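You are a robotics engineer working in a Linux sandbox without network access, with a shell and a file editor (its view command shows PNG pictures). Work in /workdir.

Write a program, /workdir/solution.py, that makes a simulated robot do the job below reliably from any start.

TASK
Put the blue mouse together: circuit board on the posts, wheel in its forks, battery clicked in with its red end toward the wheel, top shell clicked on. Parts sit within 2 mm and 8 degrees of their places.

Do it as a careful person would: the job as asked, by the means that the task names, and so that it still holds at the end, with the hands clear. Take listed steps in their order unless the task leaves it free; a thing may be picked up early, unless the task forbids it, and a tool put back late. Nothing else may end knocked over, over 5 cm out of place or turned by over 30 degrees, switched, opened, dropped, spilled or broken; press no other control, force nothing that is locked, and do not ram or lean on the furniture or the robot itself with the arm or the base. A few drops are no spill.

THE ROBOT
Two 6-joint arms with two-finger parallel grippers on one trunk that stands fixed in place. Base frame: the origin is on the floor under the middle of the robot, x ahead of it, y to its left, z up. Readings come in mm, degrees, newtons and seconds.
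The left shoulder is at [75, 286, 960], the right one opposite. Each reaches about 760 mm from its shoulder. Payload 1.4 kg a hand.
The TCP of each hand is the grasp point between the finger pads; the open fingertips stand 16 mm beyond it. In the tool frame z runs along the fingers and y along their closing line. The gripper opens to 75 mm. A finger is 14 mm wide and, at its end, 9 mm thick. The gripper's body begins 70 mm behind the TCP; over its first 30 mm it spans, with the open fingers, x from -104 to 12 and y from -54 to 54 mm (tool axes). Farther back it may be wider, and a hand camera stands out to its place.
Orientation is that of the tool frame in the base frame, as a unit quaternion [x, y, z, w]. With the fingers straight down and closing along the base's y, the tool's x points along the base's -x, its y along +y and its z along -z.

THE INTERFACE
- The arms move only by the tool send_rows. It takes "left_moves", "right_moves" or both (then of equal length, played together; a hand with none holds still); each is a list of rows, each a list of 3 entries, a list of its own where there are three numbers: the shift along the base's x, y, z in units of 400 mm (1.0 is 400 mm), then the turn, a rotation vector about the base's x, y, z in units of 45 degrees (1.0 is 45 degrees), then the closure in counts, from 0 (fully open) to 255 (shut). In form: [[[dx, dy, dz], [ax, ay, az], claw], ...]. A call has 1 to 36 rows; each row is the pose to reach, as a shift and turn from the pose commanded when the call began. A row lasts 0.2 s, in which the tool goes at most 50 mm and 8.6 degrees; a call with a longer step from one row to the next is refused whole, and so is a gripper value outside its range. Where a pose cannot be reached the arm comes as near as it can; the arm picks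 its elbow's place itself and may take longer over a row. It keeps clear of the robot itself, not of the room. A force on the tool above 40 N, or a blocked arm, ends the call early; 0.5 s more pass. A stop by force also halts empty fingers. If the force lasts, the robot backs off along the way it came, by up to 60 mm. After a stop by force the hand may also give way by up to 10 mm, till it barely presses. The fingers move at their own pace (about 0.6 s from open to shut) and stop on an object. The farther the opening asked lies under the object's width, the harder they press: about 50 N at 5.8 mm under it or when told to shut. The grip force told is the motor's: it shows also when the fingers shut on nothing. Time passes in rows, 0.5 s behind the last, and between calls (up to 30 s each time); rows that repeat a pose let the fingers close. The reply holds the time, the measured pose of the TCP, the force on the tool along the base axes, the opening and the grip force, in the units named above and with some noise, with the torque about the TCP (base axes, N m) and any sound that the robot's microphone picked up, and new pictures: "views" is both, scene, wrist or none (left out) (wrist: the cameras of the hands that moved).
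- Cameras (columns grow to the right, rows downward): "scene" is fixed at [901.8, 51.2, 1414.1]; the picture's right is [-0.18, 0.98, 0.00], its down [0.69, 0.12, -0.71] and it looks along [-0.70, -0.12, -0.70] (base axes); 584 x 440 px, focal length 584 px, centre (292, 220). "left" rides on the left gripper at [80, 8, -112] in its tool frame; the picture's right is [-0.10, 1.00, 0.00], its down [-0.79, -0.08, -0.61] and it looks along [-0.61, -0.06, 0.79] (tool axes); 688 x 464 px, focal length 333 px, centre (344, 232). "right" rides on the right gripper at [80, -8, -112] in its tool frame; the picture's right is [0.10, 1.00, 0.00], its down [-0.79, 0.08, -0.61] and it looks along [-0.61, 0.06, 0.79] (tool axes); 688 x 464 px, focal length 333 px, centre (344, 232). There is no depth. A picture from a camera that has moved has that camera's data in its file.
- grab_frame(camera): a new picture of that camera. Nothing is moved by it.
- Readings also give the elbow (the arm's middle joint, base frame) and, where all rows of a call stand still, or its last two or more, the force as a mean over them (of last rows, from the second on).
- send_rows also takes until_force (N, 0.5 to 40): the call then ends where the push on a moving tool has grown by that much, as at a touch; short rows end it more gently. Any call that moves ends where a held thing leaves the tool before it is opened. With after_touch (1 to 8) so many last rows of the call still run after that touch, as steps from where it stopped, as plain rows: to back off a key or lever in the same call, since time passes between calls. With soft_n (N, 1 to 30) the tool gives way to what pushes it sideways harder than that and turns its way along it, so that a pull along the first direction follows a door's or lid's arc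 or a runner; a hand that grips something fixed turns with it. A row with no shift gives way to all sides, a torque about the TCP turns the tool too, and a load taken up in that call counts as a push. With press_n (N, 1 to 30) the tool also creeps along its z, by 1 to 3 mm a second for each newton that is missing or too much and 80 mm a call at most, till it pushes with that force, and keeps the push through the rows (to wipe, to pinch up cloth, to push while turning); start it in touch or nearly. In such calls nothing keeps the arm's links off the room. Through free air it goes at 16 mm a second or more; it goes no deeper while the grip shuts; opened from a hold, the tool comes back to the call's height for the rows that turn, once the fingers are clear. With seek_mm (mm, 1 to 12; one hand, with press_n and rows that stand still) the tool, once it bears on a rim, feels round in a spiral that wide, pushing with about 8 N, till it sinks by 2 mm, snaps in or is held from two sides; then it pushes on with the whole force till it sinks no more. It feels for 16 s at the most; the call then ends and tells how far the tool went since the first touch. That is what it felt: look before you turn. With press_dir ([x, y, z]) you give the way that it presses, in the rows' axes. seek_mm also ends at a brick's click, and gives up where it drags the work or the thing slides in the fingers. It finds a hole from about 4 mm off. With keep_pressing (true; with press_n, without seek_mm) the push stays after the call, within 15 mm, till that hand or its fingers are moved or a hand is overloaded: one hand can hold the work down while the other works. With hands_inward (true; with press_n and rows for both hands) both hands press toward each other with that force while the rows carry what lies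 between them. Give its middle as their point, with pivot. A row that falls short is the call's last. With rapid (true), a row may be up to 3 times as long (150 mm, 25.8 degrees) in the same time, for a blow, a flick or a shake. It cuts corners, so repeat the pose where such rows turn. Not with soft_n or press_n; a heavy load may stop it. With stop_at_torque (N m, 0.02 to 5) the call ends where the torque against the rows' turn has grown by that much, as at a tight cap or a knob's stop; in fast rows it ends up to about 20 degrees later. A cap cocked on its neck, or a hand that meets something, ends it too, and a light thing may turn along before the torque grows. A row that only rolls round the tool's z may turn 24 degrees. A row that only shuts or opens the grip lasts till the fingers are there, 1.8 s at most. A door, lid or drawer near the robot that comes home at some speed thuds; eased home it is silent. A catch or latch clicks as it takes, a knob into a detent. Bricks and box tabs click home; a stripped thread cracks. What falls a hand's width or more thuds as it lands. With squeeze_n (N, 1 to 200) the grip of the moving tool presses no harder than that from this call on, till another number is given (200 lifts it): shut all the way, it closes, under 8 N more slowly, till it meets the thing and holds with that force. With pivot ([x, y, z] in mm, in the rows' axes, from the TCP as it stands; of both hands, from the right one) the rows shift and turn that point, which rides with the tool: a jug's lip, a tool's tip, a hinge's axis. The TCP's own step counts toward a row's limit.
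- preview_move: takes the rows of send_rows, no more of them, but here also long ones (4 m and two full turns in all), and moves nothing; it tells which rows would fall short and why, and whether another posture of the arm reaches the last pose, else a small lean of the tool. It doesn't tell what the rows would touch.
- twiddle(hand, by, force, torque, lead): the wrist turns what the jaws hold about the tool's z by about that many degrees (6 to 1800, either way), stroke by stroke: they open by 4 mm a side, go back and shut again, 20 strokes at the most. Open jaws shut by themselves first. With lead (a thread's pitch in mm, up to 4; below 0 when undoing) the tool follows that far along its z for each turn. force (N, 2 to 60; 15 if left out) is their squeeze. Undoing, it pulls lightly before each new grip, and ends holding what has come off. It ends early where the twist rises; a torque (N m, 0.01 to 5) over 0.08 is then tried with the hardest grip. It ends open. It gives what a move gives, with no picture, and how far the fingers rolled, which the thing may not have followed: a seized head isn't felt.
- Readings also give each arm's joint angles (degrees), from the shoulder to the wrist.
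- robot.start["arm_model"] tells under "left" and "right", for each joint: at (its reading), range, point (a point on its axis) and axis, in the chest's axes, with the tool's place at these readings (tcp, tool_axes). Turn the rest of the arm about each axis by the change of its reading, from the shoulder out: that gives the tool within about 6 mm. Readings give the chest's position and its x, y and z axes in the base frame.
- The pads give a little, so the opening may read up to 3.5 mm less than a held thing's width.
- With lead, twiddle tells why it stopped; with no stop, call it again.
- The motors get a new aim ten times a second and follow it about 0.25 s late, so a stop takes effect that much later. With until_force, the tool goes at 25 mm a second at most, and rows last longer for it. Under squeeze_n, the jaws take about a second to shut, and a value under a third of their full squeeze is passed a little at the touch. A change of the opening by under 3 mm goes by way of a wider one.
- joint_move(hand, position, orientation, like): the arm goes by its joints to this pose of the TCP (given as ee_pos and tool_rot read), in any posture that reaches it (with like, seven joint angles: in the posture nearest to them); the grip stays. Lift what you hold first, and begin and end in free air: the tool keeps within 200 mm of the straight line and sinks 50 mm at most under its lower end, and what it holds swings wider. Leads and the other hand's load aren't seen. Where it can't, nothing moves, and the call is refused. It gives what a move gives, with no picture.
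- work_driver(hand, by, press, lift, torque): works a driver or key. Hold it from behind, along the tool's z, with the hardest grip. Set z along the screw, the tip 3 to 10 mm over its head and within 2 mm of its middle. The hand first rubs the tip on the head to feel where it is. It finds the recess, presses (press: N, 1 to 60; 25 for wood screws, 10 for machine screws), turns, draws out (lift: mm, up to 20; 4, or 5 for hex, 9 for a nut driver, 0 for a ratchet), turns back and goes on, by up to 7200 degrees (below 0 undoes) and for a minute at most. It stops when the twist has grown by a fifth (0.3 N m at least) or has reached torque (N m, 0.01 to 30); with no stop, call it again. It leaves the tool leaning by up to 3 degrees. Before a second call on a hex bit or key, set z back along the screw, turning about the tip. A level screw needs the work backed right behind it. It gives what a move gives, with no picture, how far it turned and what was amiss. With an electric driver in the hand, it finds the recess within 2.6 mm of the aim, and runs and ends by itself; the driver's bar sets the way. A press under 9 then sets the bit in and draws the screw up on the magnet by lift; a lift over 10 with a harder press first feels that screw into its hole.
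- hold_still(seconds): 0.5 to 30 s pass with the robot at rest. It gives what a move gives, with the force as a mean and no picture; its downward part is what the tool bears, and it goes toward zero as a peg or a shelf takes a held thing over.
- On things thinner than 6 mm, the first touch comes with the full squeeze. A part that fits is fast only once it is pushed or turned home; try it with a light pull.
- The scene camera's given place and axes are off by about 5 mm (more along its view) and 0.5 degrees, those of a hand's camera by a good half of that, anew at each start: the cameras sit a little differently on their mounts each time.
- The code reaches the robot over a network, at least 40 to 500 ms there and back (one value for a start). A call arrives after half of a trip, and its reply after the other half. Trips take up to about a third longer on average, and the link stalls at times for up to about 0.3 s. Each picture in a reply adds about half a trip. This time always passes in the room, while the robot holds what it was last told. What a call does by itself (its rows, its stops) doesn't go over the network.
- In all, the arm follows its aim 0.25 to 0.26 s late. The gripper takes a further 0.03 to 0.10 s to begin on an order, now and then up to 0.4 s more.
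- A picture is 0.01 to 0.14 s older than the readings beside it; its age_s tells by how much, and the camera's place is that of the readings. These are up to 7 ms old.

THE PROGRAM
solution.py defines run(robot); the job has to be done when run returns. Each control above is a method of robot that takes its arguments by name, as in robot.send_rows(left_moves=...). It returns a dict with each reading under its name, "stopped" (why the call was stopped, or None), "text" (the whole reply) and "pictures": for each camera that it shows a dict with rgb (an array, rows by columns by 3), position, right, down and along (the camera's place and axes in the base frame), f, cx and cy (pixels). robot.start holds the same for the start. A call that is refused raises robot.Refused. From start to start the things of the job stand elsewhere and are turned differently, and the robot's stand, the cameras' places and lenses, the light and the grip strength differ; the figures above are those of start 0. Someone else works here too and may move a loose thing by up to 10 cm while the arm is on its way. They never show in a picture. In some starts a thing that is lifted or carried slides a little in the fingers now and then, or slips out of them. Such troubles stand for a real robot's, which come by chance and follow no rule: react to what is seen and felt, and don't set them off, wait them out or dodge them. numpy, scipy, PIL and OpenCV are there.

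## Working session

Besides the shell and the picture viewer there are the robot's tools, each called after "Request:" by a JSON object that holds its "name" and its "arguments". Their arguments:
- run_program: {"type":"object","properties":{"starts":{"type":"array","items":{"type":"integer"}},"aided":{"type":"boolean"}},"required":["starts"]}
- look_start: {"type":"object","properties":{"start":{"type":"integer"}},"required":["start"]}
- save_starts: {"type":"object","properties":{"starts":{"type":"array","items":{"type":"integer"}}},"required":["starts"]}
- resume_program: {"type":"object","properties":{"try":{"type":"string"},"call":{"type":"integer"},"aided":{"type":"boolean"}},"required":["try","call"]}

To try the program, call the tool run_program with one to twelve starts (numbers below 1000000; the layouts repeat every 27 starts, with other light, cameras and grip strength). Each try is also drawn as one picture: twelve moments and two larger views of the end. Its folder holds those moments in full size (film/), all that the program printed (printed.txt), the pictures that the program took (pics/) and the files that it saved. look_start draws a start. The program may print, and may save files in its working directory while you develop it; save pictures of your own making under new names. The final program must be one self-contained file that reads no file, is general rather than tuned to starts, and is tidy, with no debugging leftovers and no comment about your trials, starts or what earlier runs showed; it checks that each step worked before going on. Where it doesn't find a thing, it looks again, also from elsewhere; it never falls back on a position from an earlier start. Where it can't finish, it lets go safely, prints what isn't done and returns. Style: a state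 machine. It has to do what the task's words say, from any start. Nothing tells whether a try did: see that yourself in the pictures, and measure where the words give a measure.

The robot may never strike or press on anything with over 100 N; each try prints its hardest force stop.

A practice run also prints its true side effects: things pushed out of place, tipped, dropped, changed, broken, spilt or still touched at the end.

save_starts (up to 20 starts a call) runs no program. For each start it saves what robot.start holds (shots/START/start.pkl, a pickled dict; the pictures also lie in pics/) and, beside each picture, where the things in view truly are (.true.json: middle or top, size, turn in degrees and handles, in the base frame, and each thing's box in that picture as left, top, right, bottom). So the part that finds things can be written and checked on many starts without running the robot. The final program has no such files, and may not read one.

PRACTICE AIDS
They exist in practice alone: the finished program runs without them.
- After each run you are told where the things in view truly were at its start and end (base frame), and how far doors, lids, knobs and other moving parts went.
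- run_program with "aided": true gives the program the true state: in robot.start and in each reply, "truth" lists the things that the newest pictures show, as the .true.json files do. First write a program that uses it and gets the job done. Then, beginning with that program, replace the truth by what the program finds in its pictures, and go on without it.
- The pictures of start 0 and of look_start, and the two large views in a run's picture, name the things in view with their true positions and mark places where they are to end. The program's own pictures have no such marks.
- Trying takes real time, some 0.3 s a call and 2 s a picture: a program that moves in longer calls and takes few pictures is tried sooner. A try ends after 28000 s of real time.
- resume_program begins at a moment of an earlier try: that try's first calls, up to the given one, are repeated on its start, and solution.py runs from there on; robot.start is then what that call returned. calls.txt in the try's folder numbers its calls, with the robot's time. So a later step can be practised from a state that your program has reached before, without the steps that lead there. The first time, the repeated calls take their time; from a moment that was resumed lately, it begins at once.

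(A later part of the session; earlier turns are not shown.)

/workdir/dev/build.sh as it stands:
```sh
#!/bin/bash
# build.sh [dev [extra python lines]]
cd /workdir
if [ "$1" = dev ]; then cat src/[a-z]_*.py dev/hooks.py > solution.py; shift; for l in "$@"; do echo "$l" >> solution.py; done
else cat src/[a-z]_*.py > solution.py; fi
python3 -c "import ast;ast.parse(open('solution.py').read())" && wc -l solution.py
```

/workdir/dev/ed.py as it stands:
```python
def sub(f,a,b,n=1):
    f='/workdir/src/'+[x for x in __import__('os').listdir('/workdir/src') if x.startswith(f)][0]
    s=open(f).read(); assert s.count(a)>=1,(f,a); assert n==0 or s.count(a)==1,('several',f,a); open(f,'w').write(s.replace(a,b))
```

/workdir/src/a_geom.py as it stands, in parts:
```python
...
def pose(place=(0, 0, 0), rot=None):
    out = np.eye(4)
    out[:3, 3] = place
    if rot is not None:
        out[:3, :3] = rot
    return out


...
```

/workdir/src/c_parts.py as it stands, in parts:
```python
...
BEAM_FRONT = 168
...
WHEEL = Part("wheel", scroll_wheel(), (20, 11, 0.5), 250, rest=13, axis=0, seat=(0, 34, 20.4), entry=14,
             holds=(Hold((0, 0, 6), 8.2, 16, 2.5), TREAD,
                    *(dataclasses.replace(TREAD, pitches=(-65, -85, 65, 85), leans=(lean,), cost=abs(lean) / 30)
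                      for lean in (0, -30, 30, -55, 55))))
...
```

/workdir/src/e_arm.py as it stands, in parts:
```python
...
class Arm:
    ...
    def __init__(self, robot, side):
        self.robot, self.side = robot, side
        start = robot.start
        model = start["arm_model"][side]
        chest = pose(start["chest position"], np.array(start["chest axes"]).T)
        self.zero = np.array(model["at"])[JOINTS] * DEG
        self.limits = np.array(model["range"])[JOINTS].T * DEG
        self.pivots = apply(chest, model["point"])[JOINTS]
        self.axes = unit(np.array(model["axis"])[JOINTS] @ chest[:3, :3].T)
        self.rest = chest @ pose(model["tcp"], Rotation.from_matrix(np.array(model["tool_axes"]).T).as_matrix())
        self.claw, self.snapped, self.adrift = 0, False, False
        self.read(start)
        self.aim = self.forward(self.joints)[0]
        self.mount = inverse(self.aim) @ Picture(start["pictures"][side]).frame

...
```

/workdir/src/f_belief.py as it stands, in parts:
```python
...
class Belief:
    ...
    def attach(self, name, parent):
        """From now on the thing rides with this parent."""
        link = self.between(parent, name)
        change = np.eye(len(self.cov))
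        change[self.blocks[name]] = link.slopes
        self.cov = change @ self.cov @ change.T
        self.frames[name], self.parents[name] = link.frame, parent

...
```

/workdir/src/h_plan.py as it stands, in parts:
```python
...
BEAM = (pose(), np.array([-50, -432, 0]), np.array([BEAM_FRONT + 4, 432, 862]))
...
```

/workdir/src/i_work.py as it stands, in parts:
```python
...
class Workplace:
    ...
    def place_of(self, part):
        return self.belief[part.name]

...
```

Request:
{"name": "run_program", "arguments": {"starts": [411,412,414,415,410]}}

```text
start 411: the program ran to its end; ended at 878 s after 479 calls; force stops 0; side effects: none; picture: runs/053_start411/film.png
truly, at the start (base frame, mm): mouse circuit board middle [294.0, -12.0, 775.0], turned 117.0 degrees; orange scroll wheel middle [421.0, 53.0, 777.0], turned -45.0 degrees; mouse battery middle [496.0, -72.0, 771.0], turned -45.0 degrees; blue top shell middle [541.0, -116.0, 778.0], turned -45.0 degrees; yellow screwdriver middle [342.0, 269.0, 766.0], turned 129.0 degrees; mouse bottom shell middle [445.0, -21.0, 772.0], turned -45.0 degrees; smartphone middle [422.0, 289.0, 764.0], turned -55.0 degrees; shallow service tray middle [449.0, -25.0, 770.0], turned -45.0 degrees; 6 mm case screw middle [509.0, 164.0, 767.0], turned 2.0 degrees; 8 mm case screw middle [517.0, 144.0, 772.0], turned 153.0 degrees; 8 mm case screw middle [515.0, 134.0, 768.0], turned 166.0 degrees; 8 mm case screw middle [517.0, 123.0, 767.0], turned -108.0 degrees; 8 mm case screw middle [513.0, 118.0, 767.0], turned 60.0 degrees; 6 mm case screw middle [516.0, 182.0, 767.0], turned -83.0 degrees; 8 mm case screw middle [526.0, 140.0, 773.0], turned -108.0 degrees; 6 mm case screw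 middle [520.0, 168.0, 767.0], turned 91.0 degrees
truly, at the end (base frame, mm): mouse circuit board middle [463.0, -5.0, 779.0], turned -45.0 degrees; orange scroll wheel middle [468.0, -1.0, 785.0], turned 135.0 degrees; mouse battery middle [491.0, -74.0, 771.0], turned -43.0 degrees; blue top shell middle [537.0, -116.0, 778.0], turned -43.0 degrees; mouse bottom shell middle [443.0, -25.0, 772.0], turned -45.0 degrees; shallow service tray middle [442.0, -27.0, 770.0], turned -43.0 degrees; 8 mm case screw middle [513.0, 118.0, 767.0], turned 60.0 degrees; 8 mm case screw middle [517.0, 123.0, 767.0], turned -108.0 degrees; 8 mm case screw middle [515.0, 134.0, 768.0], turned 166.0 degrees; 8 mm case screw middle [517.0, 144.0, 772.0], turned 153.0 degrees; 8 mm case screw middle [529.0, 144.0, 772.0], turned -133.0 degrees; screw tub middle [535.0, 156.0, 787.0], turned -45.0 degrees; 8 mm case screw middle [542.0, 156.0, 770.0], turned 142.0 degrees; 6 mm case screw middle [509.0, 164.0, 767.0], turned 2.0 degrees; 5 mm case screw middle [562.0, 146.0, 767.0], turned -99.0 degrees; 5 mm case screw middle [551.0, 152.0, 767.0], turned -85.0 degrees
truly, parts that move: bench drawer slides from 0 (shut) to 300 (open) mm: 0 at the start, 0 to 0 on the way, 0 at the end
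RECOVERED 1 after 1 setbacks, 101 s
RECOVERED 2 after 7 setbacks, 281 s
RECOVERED 3 after 0 setbacks, 28 s
RECOVERED 4 after 1 setbacks, 96 s
RECOVERED 5 after 2 setbacks, 140 s
SEATED
Not done: battery, top shell.
END calls 479 t=878 cpu=105

start 412: the program ran to its end; ended at 872 s after 510 calls; force stops 0; side effects: none; picture: runs/053_start412/film.png
truly, at the start (base frame, mm): mouse circuit board middle [449.0, 336.0, 779.0], turned 55.0 degrees; orange scroll wheel middle [310.0, 285.0, 777.0], turned 0.0 degrees; mouse battery middle [452.0, 250.0, 771.0], turned 0.0 degrees; blue top shell middle [515.0, 250.0, 778.0], turned 0.0 degrees; 8 mm case screw middle [284.0, 406.0, 769.0], turned -90.0 degrees; 6 mm case screw middle [308.0, 399.0, 767.0], turned -100.0 degrees; 6 mm case screw middle [283.0, 419.0, 767.0], turned -152.0 degrees; 6 mm case screw middle [298.0, 413.0, 767.0], turned -78.0 degrees; 6 mm case screw middle [305.0, 411.0, 767.0], turned 174.0 degrees; 8 mm case screw middle [314.0, 417.0, 772.0], turned -162.0 degrees; 6 mm case screw middle [292.0, 421.0, 768.0], turned 93.0 degrees; yellow screwdriver middle [102.0, 382.0, 766.0], turned 174.0 degrees; 6 mm case screw middle [280.0, 429.0, 767.0], turned 96.0 degrees; 8 mm case screw middle [320.0, 409.0, 768.0], turned -149.0 degrees; 8 mm case screw middle [323.0, 421.0, 773.0], turned -63.0 degrees; 6 mm case screw middle [314.0, 411.0, 768.0], turned -53.0 degrees
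truly, at the end (base frame, mm): mouse circuit board middle [378.0, 284.0, 779.0], turned 0.0 degrees; orange scroll wheel middle [378.0, 290.0, 785.0], turned -180.0 degrees; mouse battery middle [451.0, 250.0, 771.0], turned 0.0 degrees; blue top shell middle [513.0, 250.0, 778.0], turned 0.0 degrees; mouse bottom shell middle [378.0, 256.0, 772.0], turned -1.0 degrees; shallow service tray middle [383.0, 251.0, 770.0], turned 0.0 degrees; 8 mm case screw middle [324.0, 436.0, 773.0], turned -160.0 degrees; screw tub middle [318.0, 438.0, 787.0], turned 0.0 degrees; 8 mm case screw middle [323.0, 443.0, 770.0], turned -173.0 degrees; 5 mm case screw middle [344.0, 450.0, 767.0], turned -54.0 degrees; 5 mm case screw middle [332.0, 447.0, 767.0], turned -40.0 degrees; 8 mm case screw middle [313.0, 446.0, 769.0], turned -25.0 degrees; 8 mm case screw middle [329.0, 456.0, 770.0], turned -5.0 degrees; 5 mm case screw middle [334.0, 455.0, 767.0], turned 93.0 degrees; 8 mm case screw middle [323.0, 454.0, 770.0], turned -43.0 degrees; 5 mm case screw middle [345.0, 461.0, 767.0], turned -31.0 degrees
truly, parts that move: bench drawer slides from 0 (shut) to 300 (open) mm: 0 at the start, 0 to 0 on the way, 0 at the end
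RECOVERED 1 after 11 setbacks, 272 s
RECOVERED 2 after 2 setbacks, 128 s
RECOVERED 3 after 0 setbacks, 24 s
RECOVERED 4 after 2 setbacks, 124 s
RECOVERED 5 after 2 setbacks, 122 s
SEATED
Not done: battery, top shell.
END calls 510 t=872 cpu=106

start 414: the program ran to its end; ended at 957 s after 472 calls; force stops 0; side effects: none; picture: runs/053_start414/film.png
truly, at the start (base frame, mm): mouse circuit board middle [378.0, -102.0, 769.0], turned 169.0 degrees; orange scroll wheel middle [386.0, 89.0, 777.0], turned -45.0 degrees; mouse battery middle [461.0, -36.0, 771.0], turned -45.0 degrees; blue top shell middle [506.0, -81.0, 778.0], turned -45.0 degrees; yellow screwdriver middle [307.0, 304.0, 766.0], turned 129.0 degrees; 8 mm case screw middle [453.0, 193.0, 769.0], turned -135.0 degrees; mouse bottom shell middle [410.0, 14.0, 772.0], turned -45.0 degrees; 6 mm case screw middle [464.0, 171.0, 767.0], turned -145.0 degrees; 6 mm case screw middle [453.0, 212.0, 767.0], turned 114.0 degrees; 6 mm case screw middle [461.0, 202.0, 767.0], turned 163.0 degrees; 6 mm case screw middle [468.0, 187.0, 767.0], turned -123.0 degrees; shallow service tray middle [414.0, 11.0, 770.0], turned -45.0 degrees; 6 mm case screw middle [471.0, 181.0, 767.0], turned 129.0 degrees; 8 mm case screw middle [477.0, 153.0, 767.0], turned 60.0 degrees; 6 mm case screw middle [469.0, 198.0, 768.0], turned 48.0 degrees; 8 mm case screw middle [480.0, 169.0, 768.0], turned 166.0 degrees
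truly, at the end (base frame, mm): mouse circuit board middle [431.0, 36.0, 779.0], turned -44.0 degrees; orange scroll wheel middle [435.0, 40.0, 785.0], turned 135.0 degrees; mouse battery middle [461.0, -35.0, 771.0], turned -45.0 degrees; blue top shell middle [505.0, -79.0, 778.0], turned -45.0 degrees; mouse bottom shell middle [411.0, 16.0, 772.0], turned -45.0 degrees; shallow service tray middle [414.0, 13.0, 770.0], turned -45.0 degrees; 5 mm case screw middle [492.0, 142.0, 767.0], turned 149.0 degrees; 8 mm case screw middle [477.0, 153.0, 767.0], turned 60.0 degrees; 5 mm case screw middle [502.0, 139.0, 768.0], turned 76.0 degrees; 8 mm case screw middle [482.0, 158.0, 767.0], turned -108.0 degrees; 6 mm case screw middle [464.0, 171.0, 767.0], turned -145.0 degrees; 5 mm case screw middle [499.0, 155.0, 769.0], turned 160.0 degrees; 8 mm case screw middle [480.0, 169.0, 768.0], turned 166.0 degrees; 5 mm case screw middle [488.0, 162.0, 768.0], turned -9.0 degrees; 5 mm case screw middle [497.0, 165.0, 767.0], turned -8.0 degrees; 8 mm case screw middle [491.0, 176.0, 773.0], turned -108.0 degrees
truly, parts that move: bench drawer slides from 0 (shut) to 300 (open) mm: 0 at the start, 0 to 0 on the way, 0 at the end
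RECOVERED 1 after 0 setbacks, 30 s
RECOVERED 2 after 3 setbacks, 186 s
RECOVERED 3 after 2 setbacks, 161 s
RECOVERED 4 after 2 setbacks, 160 s
RECOVERED 5 after 2 setbacks, 158 s
SEATED
Not done: battery, top shell.
END calls 472 t=956 cpu=85

start 415: the program ran to its end; ended at 1029 s after 556 calls; force stops 0; side effects: none; picture: runs/053_start415/film.png
truly, at the start (base frame, mm): mouse circuit board middle [360.0, 66.0, 775.0], turned -50.0 degrees; orange scroll wheel middle [421.0, 195.0, 777.0], turned -45.0 degrees; mouse battery middle [496.0, 70.0, 771.0], turned -45.0 degrees; blue top shell middle [541.0, 25.0, 778.0], turned -45.0 degrees; yellow screwdriver middle [342.0, 410.0, 766.0], turned 129.0 degrees; mouse bottom shell middle [445.0, 120.0, 772.0], turned -45.0 degrees; 8 mm case screw middle [488.0, 299.0, 769.0], turned -135.0 degrees; shallow service tray middle [449.0, 117.0, 770.0], turned -45.0 degrees; 6 mm case screw middle [500.0, 277.0, 767.0], turned -145.0 degrees; 6 mm case screw middle [489.0, 318.0, 767.0], turned 114.0 degrees; 6 mm case screw middle [497.0, 308.0, 767.0], turned 163.0 degrees; 6 mm case screw middle [503.0, 293.0, 767.0], turned -123.0 degrees; 8 mm case screw middle [513.0, 259.0, 767.0], turned 60.0 degrees; 8 mm case screw middle [517.0, 286.0, 772.0], turned 153.0 degrees; 8 mm case screw middle [515.0, 275.0, 768.0], turned 166.0 degrees; 8 mm case screw middle [517.0, 264.0, 767.0], turned -108.0 degrees
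truly, at the end (base frame, mm): mouse circuit board middle [465.0, 138.0, 779.0], turned -44.0 degrees; orange scroll wheel middle [469.0, 143.0, 785.0], turned -44.0 degrees; mouse battery middle [494.0, 71.0, 771.0], turned -45.0 degrees; blue top shell middle [539.0, 27.0, 778.0], turned -44.0 degrees; mouse bottom shell middle [446.0, 118.0, 772.0], turned -44.0 degrees; shallow service tray middle [447.0, 118.0, 770.0], turned -45.0 degrees; 8 mm case screw middle [513.0, 259.0, 767.0], turned 60.0 degrees; 5 mm case screw middle [538.0, 245.0, 768.0], turned 76.0 degrees; 8 mm case screw middle [517.0, 264.0, 767.0], turned -108.0 degrees; 5 mm case screw middle [534.0, 261.0, 769.0], turned 160.0 degrees; 6 mm case screw middle [500.0, 277.0, 767.0], turned -145.0 degrees; 8 mm case screw middle [515.0, 275.0, 768.0], turned 166.0 degrees; 5 mm case screw middle [547.0, 260.0, 767.0], turned 66.0 degrees; 8 mm case screw middle [526.0, 281.0, 773.0], turned -108.0 degrees; 5 mm case screw middle [551.0, 266.0, 767.0], turned 57.0 degrees; 8 mm case screw middle [517.0, 286.0, 772.0], turned 153.0 degrees
truly, parts that move: bench drawer slides from 0 (shut) to 300 (open) mm: 0 at the start, 0 to 0 on the way, 0 at the end
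RECOVERED 1 after 9 setbacks, 382 s
RECOVERED 2 after 1 setbacks, 76 s
RECOVERED 3 after 2 setbacks, 132 s
RECOVERED 4 after 2 setbacks, 123 s
RECOVERED 5 after 2 setbacks, 133 s
SEATED
Not done: battery, top shell.
END calls 556 t=1029 cpu=154

start 410: the program ran to its end; ended at 857 s after 493 calls; force stops 0; side effects: none; picture: runs/053_start410/film.png
truly, at the start (base frame, mm): mouse circuit board middle [235.0, 188.0, 769.0], turned 88.0 degrees; orange scroll wheel middle [315.0, 89.0, 777.0], turned -45.0 degrees; mouse battery middle [390.0, -36.0, 771.0], turned -45.0 degrees; blue top shell middle [435.0, -81.0, 778.0], turned -45.0 degrees; 6 mm case screw middle [391.0, 202.0, 767.0], turned 163.0 degrees; 6 mm case screw middle [397.0, 187.0, 767.0], turned -123.0 degrees; 8 mm case screw middle [411.0, 179.0, 772.0], turned 153.0 degrees; 6 mm case screw middle [400.0, 181.0, 767.0], turned 129.0 degrees; 6 mm case screw middle [398.0, 197.0, 768.0], turned 48.0 degrees; 8 mm case screw middle [420.0, 175.0, 773.0], turned -108.0 degrees; 6 mm case screw middle [395.0, 212.0, 767.0], turned 51.0 degrees; 8 mm case screw middle [409.0, 169.0, 768.0], turned 166.0 degrees; 6 mm case screw middle [407.0, 175.0, 768.0], turned -98.0 degrees; screw tub middle [429.0, 191.0, 787.0], turned -45.0 degrees; 6 mm case screw middle [410.0, 185.0, 767.0], turned -33.0 degrees; yellow screwdriver middle [236.0, 304.0, 766.0], turned 129.0 degrees
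truly, at the end (base frame, mm): mouse circuit board middle [354.0, 35.0, 779.0], turned -44.0 degrees; orange scroll wheel middle [359.0, 39.0, 785.0], turned 136.0 degrees; mouse battery middle [385.0, -32.0, 771.0], turned -43.0 degrees; blue top shell middle [432.0, -76.0, 778.0], turned -44.0 degrees; mouse bottom shell middle [335.0, 15.0, 772.0], turned -44.0 degrees; shallow service tray middle [337.0, 14.0, 770.0], turned -43.0 degrees; screw tub middle [429.0, 191.0, 787.0], turned -45.0 degrees; 8 mm case screw middle [449.0, 196.0, 770.0], turned -50.0 degrees; 8 mm case screw middle [444.0, 199.0, 770.0], turned -88.0 degrees; 5 mm case screw middle [464.0, 188.0, 767.0], turned -76.0 degrees; 6 mm case screw middle [438.0, 206.0, 772.0], turned 114.0 degrees; 5 mm case screw middle [459.0, 195.0, 767.0], turned -89.0 degrees; 5 mm case screw middle [473.0, 186.0, 767.0], turned 152.0 degrees; 8 mm case screw middle [452.0, 202.0, 772.0], turned 159.0 degrees; 6 mm case screw middle [435.0, 214.0, 769.0], turned 90.0 degrees; 5 mm case screw middle [483.0, 183.0, 767.0], turned -8.0 degrees
truly, parts that move: bench drawer slides from 0 (shut) to 300 (open) mm: 0 at the start, 0 to 0 on the way, 0 at the end
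RECOVERED 1 after 2 setbacks, 139 s
RECOVERED 2 after 2 setbacks, 136 s
RECOVERED 3 after 4 setbacks, 182 s
RECOVERED 4 after 0 setbacks, 24 s
RECOVERED 5 after 3 setbacks, 196 s
SEATED
Not done: battery, top shell.
END calls 493 t=857 cpu=87
```

```bash
cd /workdir; show(){ sed -n "/^DROPPED $2/,/^RECOVERED $2/p" runs/053_start$1/detail.txt | awk '/^== reach/{sub(/.*cpu=[0-9]+ /,""); r=$0} /^      wheel/{w=$0} /^    shift/{s=$0} /^    grip/{g=$0} /^Setback/||/^== set_down/{ match(w,/\[.*\]/); a=substr(w,RSTART,RLENGTH); match(s,/asked.*twist/); b=substr(s,RSTART,RLENGTH-6); print substr($0,1,62) " | " r " | " a " | " b }' | sed 's/Setback with the wheel: //; s/  */ /g; s/\[ /[/g; s/, True,/ T/; s/, False,/ F/; s/(0, 0, 0), 1//' | cut -c1-200; }; echo 411; show 411 2; echo 412; show 412 1; echo 415; show 415 1
```

```text
411
dropped on purpose. | | | 
something is in the fingers' way. | ('right',  T -1, 65, 0, 'stopover') | [-65.7 -19.6 -12.9 -6.3 64.1 7.1] | asked [2.1 1.5 -18.5] went [4.1 2.9 -6.9]
something is in the fingers' way. | ('right',  T -1, 25, 0, 'stopover') | [-65.6 -20. -10.4 -2.3 64.4 2.7] | asked [1.4 2.5 -16.6] went [6. 4.3 -8.1]
the fingers have not closed on it. | ('right',  T -1, 65, -30, 'stopover') | [-66.1 -20.3 -11.5 -5.7 64.9 6.9] | asked [1.9 0.8 -17.2] went [4.1 2.9 -12.7]
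something is in the fingers' way. | ('right',  T 1, -85, 0, 'stopover') | [-63.8 -28. -12. -19.6 62.1 32.8] | asked [-0.2 -1.3 -19.5] went [-0.3 -1.5 -11.9]
something is in the fingers' way. | ('right',  T -1, 65, -30, 'stopover') | [-63.8 -29.7 -8.7 -22. 61.5 35.1] | asked [2.5 0.5 -18.5] went [3.6 1.9 -12.4]
== set_down wheel #238 t=447 cpu=65 | ('right',  T 1, -85, 30, 'stopover') | [-64. -27. 18.4 -45.2 54.5 50.5] | asked [0. 0. 35.] went [-0.6 -1.6 29.9]
== set_down wheel #268 t=504 cpu=70 | ('left',  T -1, -45, 0, 'stopover') | [-75.2 -72.7 15.9 -35.7 -57.7 -54.3] | asked [0. 0. 35.] went [-2.5 1.5 30.6]
412
dropped on purpose. | | | 
== set_down wheel #85 t=144 cpu=23 | ('left',  T 1, 65, -30, 'stopover') | [-48.4 -14.6 18.5 8.3 -67.8 -9.3] | asked [0. 0. 35.] went [-2.9 2.2 32.3]
== set_down wheel #114 t=192 cpu=28 | ('left',  T -1, -45, 0, 'stopover') | [-77.6 -72. 18.5 46.6 -52.6 72.1] | asked [0. 0. 35.] went [-1.1 0.8 31.1]
a pose is out of reach. | ('left',  T -1, -45, 0, 'stopover') | [-134. -90. 36.6 15.3 -18.8 78.3] | asked [0. 0. 35.] went [-1.1 0.8 31.1]
a pose is out of reach. | ('left',  T -1, -45, 0, 'stopover') | [-134. -90. 36.6 15.3 -18.8 78.3] | asked [0. 0. 35.] went [-1.1 0.8 31.1]
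a pose is out of reach. | ('left',  T -1, -45, 0, 'stopover') | [-134. -90. 36.6 15.3 -18.8 78.3] | asked [0. 0. 35.] went [-1.1 0.8 31.1]
a pose is out of reach. | ('left',  T -1, -45, 0, 'stopover') | [-134. -90. 36.6 15.3 -18.8 78.3] | asked [0. 0. 35.] went [-1.1 0.8 31.1]
a pose is out of reach. | ('left',  T -1, -45, 0, 'stopover') | [-134. -90. 36.6 15.3 -18.8 78.3] | asked [0. 0. 35.] went [-1.1 0.8 31.1]
a pose is out of reach. | ('left',  T -1, -45, 0, 'stopover') | [-134. -90. 36.6 15.3 -18.8 78.3] | asked [0. 0. 35.] went [-1.1 0.8 31.1]
== set_down wheel #117 t=197 cpu=28 | ('left',  T -1, -45, 0, 'stopover') | [-134. -90. 36.6 15.3 -18.8 78.3] | asked [0. 0. 35.] went [-1.1 0.8 31.1]
== set_down wheel #145 t=245 cpu=33 | ('left',  T -1, -45, 0, 'stopover') | [-73.8 -68.9 18.9 47.8 -52.2 73.5] | asked [0. 0. 35.] went [-1.9 0.8 31.9]
== set_down wheel #171 t=295 cpu=41 | ('left',  T -1, 65, 0, 'stopover') | [-76.4 -57.2 17.1 -38.5 58.5 60.8] | asked [0. 0. 35.] went [-1.3 1.2 30.7]
== set_down wheel #203 t=349 cpu=46 | ('left',  T -1, -45, 0, 'stopover') | [-76.4 -71.9 19.6 38.2 -57.3 62. ] | asked [0. 0. 35.] went [-1.2 1.9 32.4]
415
dropped on purpose. | | | 
something is in the fingers' way. | ('left',  T 1, -85, 0, 'stopover') | [-67.3 -17.9 -12.5 -6.5 64.7 11.9] | asked [-0.7 0. -18.7] went [-0.4 -0.2 -8.8]
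the fingers have not closed on it. | ('left',  T 1, -85, -30, 'stopover') | [-67.3 -17.6 -12. -10.8 64.7 14.5] | asked [-0.6 0.2 -19. ] went [-1.4 0.1 -14.1]
something is in the fingers' way. | ('left',  T 1, -85, 30, 'stopover') | [-68.5 -13.7 -12.5 -6.4 64.7 8.1] | asked [-0.9 -0.2 -18.3] went [0.2 0. -6. ]
the fingers have not closed on it. | ('left',  T 1, -85, -55, 'stopover') | [-68.7 -13.7 -12. -1.2 64.2 5. ] | asked [-1.7 0.9 -19.6] went [-2.9 1.8 -17.3]
the fingers have not closed on it. | ('right',  T -1, -85, -55, 'stopover') | [-44.8 -20.5 -13.4 -42.3 -55. -66. ] | asked [-3.3 -1.6 -7. ] went [-1.3 -0.1 -3. ]
something is in the fingers' way. | ('left',  T 1, -85, -30, 'stopover') | [-44.1 -14.4 -13.8 -34. 58.2 55.4] | asked [-0.9 0.1 -18.1] went [5.5 -3.1 -7.2]
== set_down wheel #165 t=327 cpu=65 | ('right',  T -1, 85, -55, 'stopover') | [-49.5 -15.8 16. 3.4 76.6 28.4] | asked [0. 0. 35.] went [-0.9 -2.5 29.1]
== set_down wheel #197 t=386 cpu=73 | ('left',  T 1, -65, 0, 'stopover') | [-104.8 -82. 19.3 -22.1 65.3 32.6] | asked [0. 0. 35.] went [-2.5 1.2 32. ]
== set_down wheel #226 t=437 cpu=78 | ('left',  T -1, -45, 0, 'stopover') | [-71.7 -64.8 17.1 -45.4 -53.5 -71. ] | asked [0. 0. 35.] went [-1.1 0.7 29.1]
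```

```bash
cd /workdir/dev; cat > /tmp/x.py <<'E'
from ed import sub
sub('i','''        self.seated, self.held = (), None
''','''        self.seated, self.held, self.stands = (), None, []
''')
sub('i','''        return [BEAM] + [(self.place_of(part), part.low, part.high) for part in self.known - {self.held, *ignored}]
''','''        loose = [(self.place_of(part), part.low, part.high) for part in self.known - {self.held, *ignored}]
        return [BEAM, *self.stands, *loose]
''')
sub('h','''BEAM = (pose(), np.array([-50, -432, 0]), np.array([BEAM_FRONT + 4, 432, 862]))
''','''BEAM = (pose(), np.array([-50, -432, 0]), np.array([BEAM_FRONT + 4, 432, 862]))
WHEEL_STAND = (np.array([-9, -7, -25]), np.array([9, 7, 3]))            # in the axes of the wheel that rests in it
''')
sub('j','''        work.held = part
        self.belief.attach(part.name, work.side)
''','''        if part is WHEEL and not work.stands:
            work.stands.append((self.source, *WHEEL_STAND))
        work.held = part
        self.belief.attach(part.name, work.side)
''')
sub('j','''        self.tries += 1
''','''        self.tries += 1 if self.stopover is None else 3
''')
sub('j','PATIENCE = 16 ','PATIENCE = 24 ')
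E
PYTHONPATH=. python3 /tmp/x.py; cd ..; dev/build.sh dev "MULTI=('wheel',5,(42,62),(10,45))"; grep -n "work.boxes\|self.boxes" src/*.py | cut -c1-170
```

```text
2143 solution.py
src/i_work.py:169:            if room[row, column] > radius and clearance(places[row, column, None], self.boxes(part)) > radius:
src/i_work.py:214:        points, boxes, start, level = self.outline(), self.boxes(), self.tool, self.level
src/i_work.py:302:            cost += (max(25 - clearance(apply(goal, hand_points(75)), self.boxes()), 0) / 5) ** 2
src/i_work.py:304:            cost += 12 * hidden_share(place + at_height(circle(25, 8), 0), eye, self.boxes(BASE, *ORDER))
src/j_task.py:137:        seconds = planner.shortlist(work.place_of(BASE) @ pose(part.seat), work.boxes(part, BASE, *work.seated), True)
src/j_task.py:138:        spots, boxes = work.free_spots(part), work.boxes(part)
src/j_task.py:149:        seat, around_seat = work.place_of(BASE) @ pose(part.seat), work.boxes(part, BASE, *work.seated)
src/j_task.py:150:        tight = [(frame, low + 5, high - 5) for frame, low, high in work.boxes(part)]
src/j_task.py:151:        for risk, around in ((0, work.boxes(part)), (0, tight), (2, around_seat), (2, work.boxes(BASE, *ORDER))):
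src/j_task.py:182:        if clearance(apply(work.place_of(BASE), BASE.corners), work.boxes(BASE, *ORDER)) < 20:
```

Request:
{"name": "run_program", "arguments": {"starts": [411,412,415,409]}}

```text
start 411: the program ran to its end; ended at 796 s after 442 calls; force stops 0; side effects: none; picture: runs/054_start411/film.png
truly, at the start (base frame, mm): mouse circuit board middle [294.0, -12.0, 775.0], turned 117.0 degrees; orange scroll wheel middle [421.0, 53.0, 777.0], turned -45.0 degrees; mouse battery middle [496.0, -72.0, 771.0], turned -45.0 degrees; blue top shell middle [541.0, -116.0, 778.0], turned -45.0 degrees; yellow screwdriver middle [342.0, 269.0, 766.0], turned 129.0 degrees; mouse bottom shell middle [445.0, -21.0, 772.0], turned -45.0 degrees; smartphone middle [422.0, 289.0, 764.0], turned -55.0 degrees; shallow service tray middle [449.0, -25.0, 770.0], turned -45.0 degrees; 6 mm case screw middle [509.0, 164.0, 767.0], turned 2.0 degrees; 8 mm case screw middle [517.0, 144.0, 772.0], turned 153.0 degrees; 8 mm case screw middle [515.0, 134.0, 768.0], turned 166.0 degrees; 8 mm case screw middle [517.0, 123.0, 767.0], turned -108.0 degrees; 8 mm case screw middle [513.0, 118.0, 767.0], turned 60.0 degrees; 6 mm case screw middle [516.0, 182.0, 767.0], turned -83.0 degrees; 8 mm case screw middle [526.0, 140.0, 773.0], turned -108.0 degrees; 6 mm case screw middle [520.0, 168.0, 767.0], turned 91.0 degrees
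truly, at the end (base frame, mm): mouse circuit board middle [470.0, -5.0, 779.0], turned -44.0 degrees; orange scroll wheel middle [474.0, -1.0, 785.0], turned 137.0 degrees; mouse battery middle [501.0, -73.0, 771.0], turned -46.0 degrees; blue top shell middle [543.0, -116.0, 778.0], turned -46.0 degrees; mouse bottom shell middle [450.0, -26.0, 772.0], turned -42.0 degrees; shallow service tray middle [452.0, -24.0, 770.0], turned -46.0 degrees; 8 mm case screw middle [513.0, 118.0, 767.0], turned 60.0 degrees; 8 mm case screw middle [517.0, 123.0, 767.0], turned -108.0 degrees; 8 mm case screw middle [515.0, 134.0, 768.0], turned 166.0 degrees; 8 mm case screw middle [517.0, 144.0, 772.0], turned 153.0 degrees; 8 mm case screw middle [529.0, 144.0, 772.0], turned -133.0 degrees; screw tub middle [535.0, 156.0, 787.0], turned -45.0 degrees; 8 mm case screw middle [542.0, 156.0, 770.0], turned 142.0 degrees; 6 mm case screw middle [509.0, 164.0, 767.0], turned 2.0 degrees; 5 mm case screw middle [562.0, 146.0, 767.0], turned -99.0 degrees; 5 mm case screw middle [551.0, 152.0, 767.0], turned -85.0 degrees
truly, parts that move: bench drawer slides from 0 (shut) to 300 (open) mm: 0 at the start, 0 to 0 on the way, 0 at the end
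RECOVERED 1 after 2 setbacks, 142 s
RECOVERED 2 after 4 setbacks, 227 s
RECOVERED 3 after 2 setbacks, 140 s
RECOVERED 4 after 1 setbacks, 100 s
RECOVERED 5 after 2 setbacks, 140 s
SEATED
Not done: battery, top shell.
END calls 442 t=796 cpu=78

start 412: the program ran to its end; ended at 749 s after 422 calls; force stops 0; side effects: none; picture: runs/054_start412/film.png
truly, at the start (base frame, mm): mouse circuit board middle [449.0, 336.0, 779.0], turned 55.0 degrees; orange scroll wheel middle [310.0, 285.0, 777.0], turned 0.0 degrees; mouse battery middle [452.0, 250.0, 771.0], turned 0.0 degrees; blue top shell middle [515.0, 250.0, 778.0], turned 0.0 degrees; 8 mm case screw middle [284.0, 406.0, 769.0], turned -90.0 degrees; 6 mm case screw middle [308.0, 399.0, 767.0], turned -100.0 degrees; 6 mm case screw middle [283.0, 419.0, 767.0], turned -152.0 degrees; 6 mm case screw middle [298.0, 413.0, 767.0], turned -78.0 degrees; 6 mm case screw middle [305.0, 411.0, 767.0], turned 174.0 degrees; 8 mm case screw middle [314.0, 417.0, 772.0], turned -162.0 degrees; 6 mm case screw middle [292.0, 421.0, 768.0], turned 93.0 degrees; yellow screwdriver middle [102.0, 382.0, 766.0], turned 174.0 degrees; 6 mm case screw middle [280.0, 429.0, 767.0], turned 96.0 degrees; 8 mm case screw middle [320.0, 409.0, 768.0], turned -149.0 degrees; 8 mm case screw middle [323.0, 421.0, 773.0], turned -63.0 degrees; 6 mm case screw middle [314.0, 411.0, 768.0], turned -53.0 degrees
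truly, at the end (base frame, mm): mouse circuit board middle [397.0, 280.0, 779.0], turned 0.0 degrees; orange scroll wheel middle [397.0, 287.0, 785.0], turned -180.0 degrees; mouse battery middle [453.0, 249.0, 771.0], turned 0.0 degrees; blue top shell middle [516.0, 249.0, 778.0], turned 0.0 degrees; mouse bottom shell middle [398.0, 252.0, 772.0], turned 0.0 degrees; shallow service tray middle [386.0, 248.0, 770.0], turned 0.0 degrees; 8 mm case screw middle [324.0, 436.0, 773.0], turned -160.0 degrees; screw tub middle [318.0, 438.0, 787.0], turned 0.0 degrees; 5 mm case screw middle [344.0, 450.0, 767.0], turned -54.0 degrees; 5 mm case screw middle [332.0, 447.0, 767.0], turned -40.0 degrees; 8 mm case screw middle [329.0, 456.0, 770.0], turned -5.0 degrees; 8 mm case screw middle [313.0, 446.0, 769.0], turned -25.0 degrees; 5 mm case screw middle [334.0, 455.0, 767.0], turned 93.0 degrees; 5 mm case screw middle [345.0, 461.0, 767.0], turned -31.0 degrees; 5 mm case screw middle [353.0, 466.0, 767.0], turned -163.0 degrees; 5 mm case screw middle [337.0, 462.0, 767.0], turned -44.0 degrees
truly, parts that move: bench drawer slides from 0 (shut) to 300 (open) mm: 0 at the start, 0 to 0 on the way, 0 at the end
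RECOVERED 1 after 2 setbacks, 124 s
RECOVERED 2 after 4 setbacks, 186 s
RECOVERED 3 after 0 setbacks, 25 s
RECOVERED 4 after 2 setbacks, 137 s
RECOVERED 5 after 1 setbacks, 76 s
SEATED
Not done: battery, top shell.
END calls 422 t=749 cpu=112

start 415: the program ran to its end; ended at 704 s after 408 calls; force stops 0; side effects: none; picture: runs/054_start415/film.png
truly, at the start (base frame, mm): mouse circuit board middle [360.0, 66.0, 775.0], turned -50.0 degrees; orange scroll wheel middle [421.0, 195.0, 777.0], turned -45.0 degrees; mouse battery middle [496.0, 70.0, 771.0], turned -45.0 degrees; blue top shell middle [541.0, 25.0, 778.0], turned -45.0 degrees; yellow screwdriver middle [342.0, 410.0, 766.0], turned 129.0 degrees; mouse bottom shell middle [445.0, 120.0, 772.0], turned -45.0 degrees; 8 mm case screw middle [488.0, 299.0, 769.0], turned -135.0 degrees; shallow service tray middle [449.0, 117.0, 770.0], turned -45.0 degrees; 6 mm case screw middle [500.0, 277.0, 767.0], turned -145.0 degrees; 6 mm case screw middle [489.0, 318.0, 767.0], turned 114.0 degrees; 6 mm case screw middle [497.0, 308.0, 767.0], turned 163.0 degrees; 6 mm case screw middle [503.0, 293.0, 767.0], turned -123.0 degrees; 8 mm case screw middle [513.0, 259.0, 767.0], turned 60.0 degrees; 8 mm case screw middle [517.0, 286.0, 772.0], turned 153.0 degrees; 8 mm case screw middle [515.0, 275.0, 768.0], turned 166.0 degrees; 8 mm case screw middle [517.0, 264.0, 767.0], turned -108.0 degrees
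truly, at the end (base frame, mm): mouse circuit board middle [470.0, 137.0, 779.0], turned -45.0 degrees; orange scroll wheel middle [475.0, 141.0, 785.0], turned -44.0 degrees; mouse battery middle [502.0, 68.0, 771.0], turned -45.0 degrees; blue top shell middle [547.0, 23.0, 778.0], turned -45.0 degrees; mouse bottom shell middle [450.0, 118.0, 772.0], turned -45.0 degrees; shallow service tray middle [455.0, 115.0, 770.0], turned -45.0 degrees; 5 mm case screw middle [538.0, 245.0, 768.0], turned 76.0 degrees; 8 mm case screw middle [513.0, 259.0, 767.0], turned 60.0 degrees; 8 mm case screw middle [517.0, 264.0, 767.0], turned -108.0 degrees; 5 mm case screw middle [534.0, 261.0, 769.0], turned 160.0 degrees; 6 mm case screw middle [500.0, 277.0, 767.0], turned -145.0 degrees; 8 mm case screw middle [515.0, 275.0, 768.0], turned 166.0 degrees; 5 mm case screw middle [547.0, 260.0, 767.0], turned 66.0 degrees; 8 mm case screw middle [526.0, 281.0, 773.0], turned -108.0 degrees; 5 mm case screw middle [551.0, 266.0, 767.0], turned 57.0 degrees; 8 mm case screw middle [517.0, 286.0, 772.0], turned 153.0 degrees
truly, parts that move: bench drawer slides from 0 (shut) to 300 (open) mm: 0 at the start, 0 to 0 on the way, 0 at the end
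RECOVERED 1 after 2 setbacks, 129 s
RECOVERED 2 after 1 setbacks, 84 s
RECOVERED 3 after 3 setbacks, 163 s
RECOVERED 4 after 3 setbacks, 198 s
RECOVERED 5 after 0 setbacks, 31 s
SEATED
Not done: battery, top shell.
END calls 408 t=704 cpu=67

start 409: the program ran to its end; ended at 762 s after 438 calls; force stops 0; side effects: none; picture: runs/054_start409/film.png
truly, at the start (base frame, mm): mouse circuit board middle [256.0, 174.0, 775.0], turned 24.0 degrees; orange scroll wheel middle [421.0, 195.0, 777.0], turned -45.0 degrees; mouse battery middle [496.0, 70.0, 771.0], turned -45.0 degrees; blue top shell middle [534.0, 11.0, 778.0], turned 123.0 degrees; yellow screwdriver middle [342.0, 410.0, 766.0], turned 129.0 degrees; 8 mm case screw middle [488.0, 299.0, 769.0], turned -135.0 degrees; 6 mm case screw middle [488.0, 318.0, 767.0], turned 114.0 degrees; mouse bottom shell middle [445.0, 120.0, 772.0], turned -45.0 degrees; 6 mm case screw middle [500.0, 277.0, 767.0], turned -145.0 degrees; 6 mm case screw middle [497.0, 308.0, 767.0], turned 163.0 degrees; 6 mm case screw middle [503.0, 293.0, 767.0], turned -123.0 degrees; shallow service tray middle [449.0, 117.0, 770.0], turned -45.0 degrees; 6 mm case screw middle [504.0, 304.0, 768.0], turned 48.0 degrees; 6 mm case screw middle [501.0, 318.0, 767.0], turned 51.0 degrees; smartphone middle [422.0, 431.0, 764.0], turned -55.0 degrees; 8 mm case screw middle [517.0, 286.0, 772.0], turned 153.0 degrees
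truly, at the end (base frame, mm): mouse circuit board middle [469.0, 139.0, 779.0], turned -45.0 degrees; orange scroll wheel middle [473.0, 143.0, 785.0], turned -46.0 degrees; mouse battery middle [499.0, 69.0, 771.0], turned -45.0 degrees; blue top shell middle [537.0, 9.0, 778.0], turned 122.0 degrees; mouse bottom shell middle [450.0, 119.0, 772.0], turned -46.0 degrees; shallow service tray middle [453.0, 116.0, 770.0], turned -45.0 degrees; 5 mm case screw middle [527.0, 248.0, 767.0], turned 149.0 degrees; 8 mm case screw middle [513.0, 259.0, 767.0], turned 60.0 degrees; 8 mm case screw middle [517.0, 264.0, 767.0], turned -108.0 degrees; 5 mm case screw middle [543.0, 250.0, 768.0], turned -14.0 degrees; 5 mm case screw middle [534.0, 262.0, 769.0], turned 160.0 degrees; 6 mm case screw middle [500.0, 277.0, 767.0], turned -145.0 degrees; 8 mm case screw middle [515.0, 275.0, 768.0], turned 166.0 degrees; 5 mm case screw middle [524.0, 269.0, 768.0], turned -9.0 degrees; 5 mm case screw middle [547.0, 260.0, 767.0], turned 67.0 degrees; 8 mm case screw middle [526.0, 282.0, 773.0], turned -108.0 degrees
truly, parts that move: bench drawer slides from 0 (shut) to 300 (open) mm: 0 at the start, 0 to 0 on the way, 0 at the end
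RECOVERED 1 after 2 setbacks, 97 s
RECOVERED 2 after 4 setbacks, 213 s
RECOVERED 3 after 2 setbacks, 125 s
RECOVERED 4 after 2 setbacks, 125 s
RECOVERED 5 after 0 setbacks, 6 s
SEATED
Not done: battery, top shell.
END calls 438 t=762 cpu=95
```

```bash
cd /workdir; dev/build.sh; awk 'length>120{print FNR": "length}' solution.py; cp solution.py dev/keep/solution_055.py; rm -rf dev/keep/src_055; cp -r src dev/keep/src_055; cd runs/051_start415; ls pics | grep png | tail -22 | tr '\n' ' '; echo; tail -62 calls.txt | awk '{printf "%s:%s%s ", $1,$2,($4=="grab_frame"?"G":"")}'; echo; ls film | tail -4
```

```text
1960 solution.py
079_left.png 099_left.png 102_left.png 105_left.png 109_left.png 112_left.png 116_left.png 118_left.png 121_left.png 124_left.png 145_left.png 147_left.png 152_right.png 156_right.png 159_right.png 166_right.png 168_right.png 172_right.png 178_right.png 209_right.png 214_right.png 219_right.png 
151:233.7 152:235.1 153:236.6 154:238.1 155:239.6 156:241.0 157:242.5 158:244.0 159:245.4 160:246.9 161:248.4 162:249.8 163:251.3 164:252.8 165:254.2 166:256.1 167:257.8 168:259.4 169:261.1 170:262.8 171:264.6 172:267.0 173:268.9 174:271.2 175:272.1 176:272.2G 177:276.3 178:277.8 179:279.2 180:279.4G 181:281.8 182:283.2 183:284.7 184:286.2 185:286.3G 186:288.4 187:289.9 188:291.3 189:292.8 190:294.2 191:295.7 192:297.2 193:298.7 194:300.1 195:301.6 196:303.1 197:304.6 198:306.0 199:307.5 200:309.0 201:310.5 202:311.9 203:313.4 204:314.9 205:316.8 206:318.4 207:320.7 208:322.2 209:323.8 210:325.7 211:327.4 212:333.5 
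08_200s.png
09_237s.png
10_294s.png
11_334s.png
```

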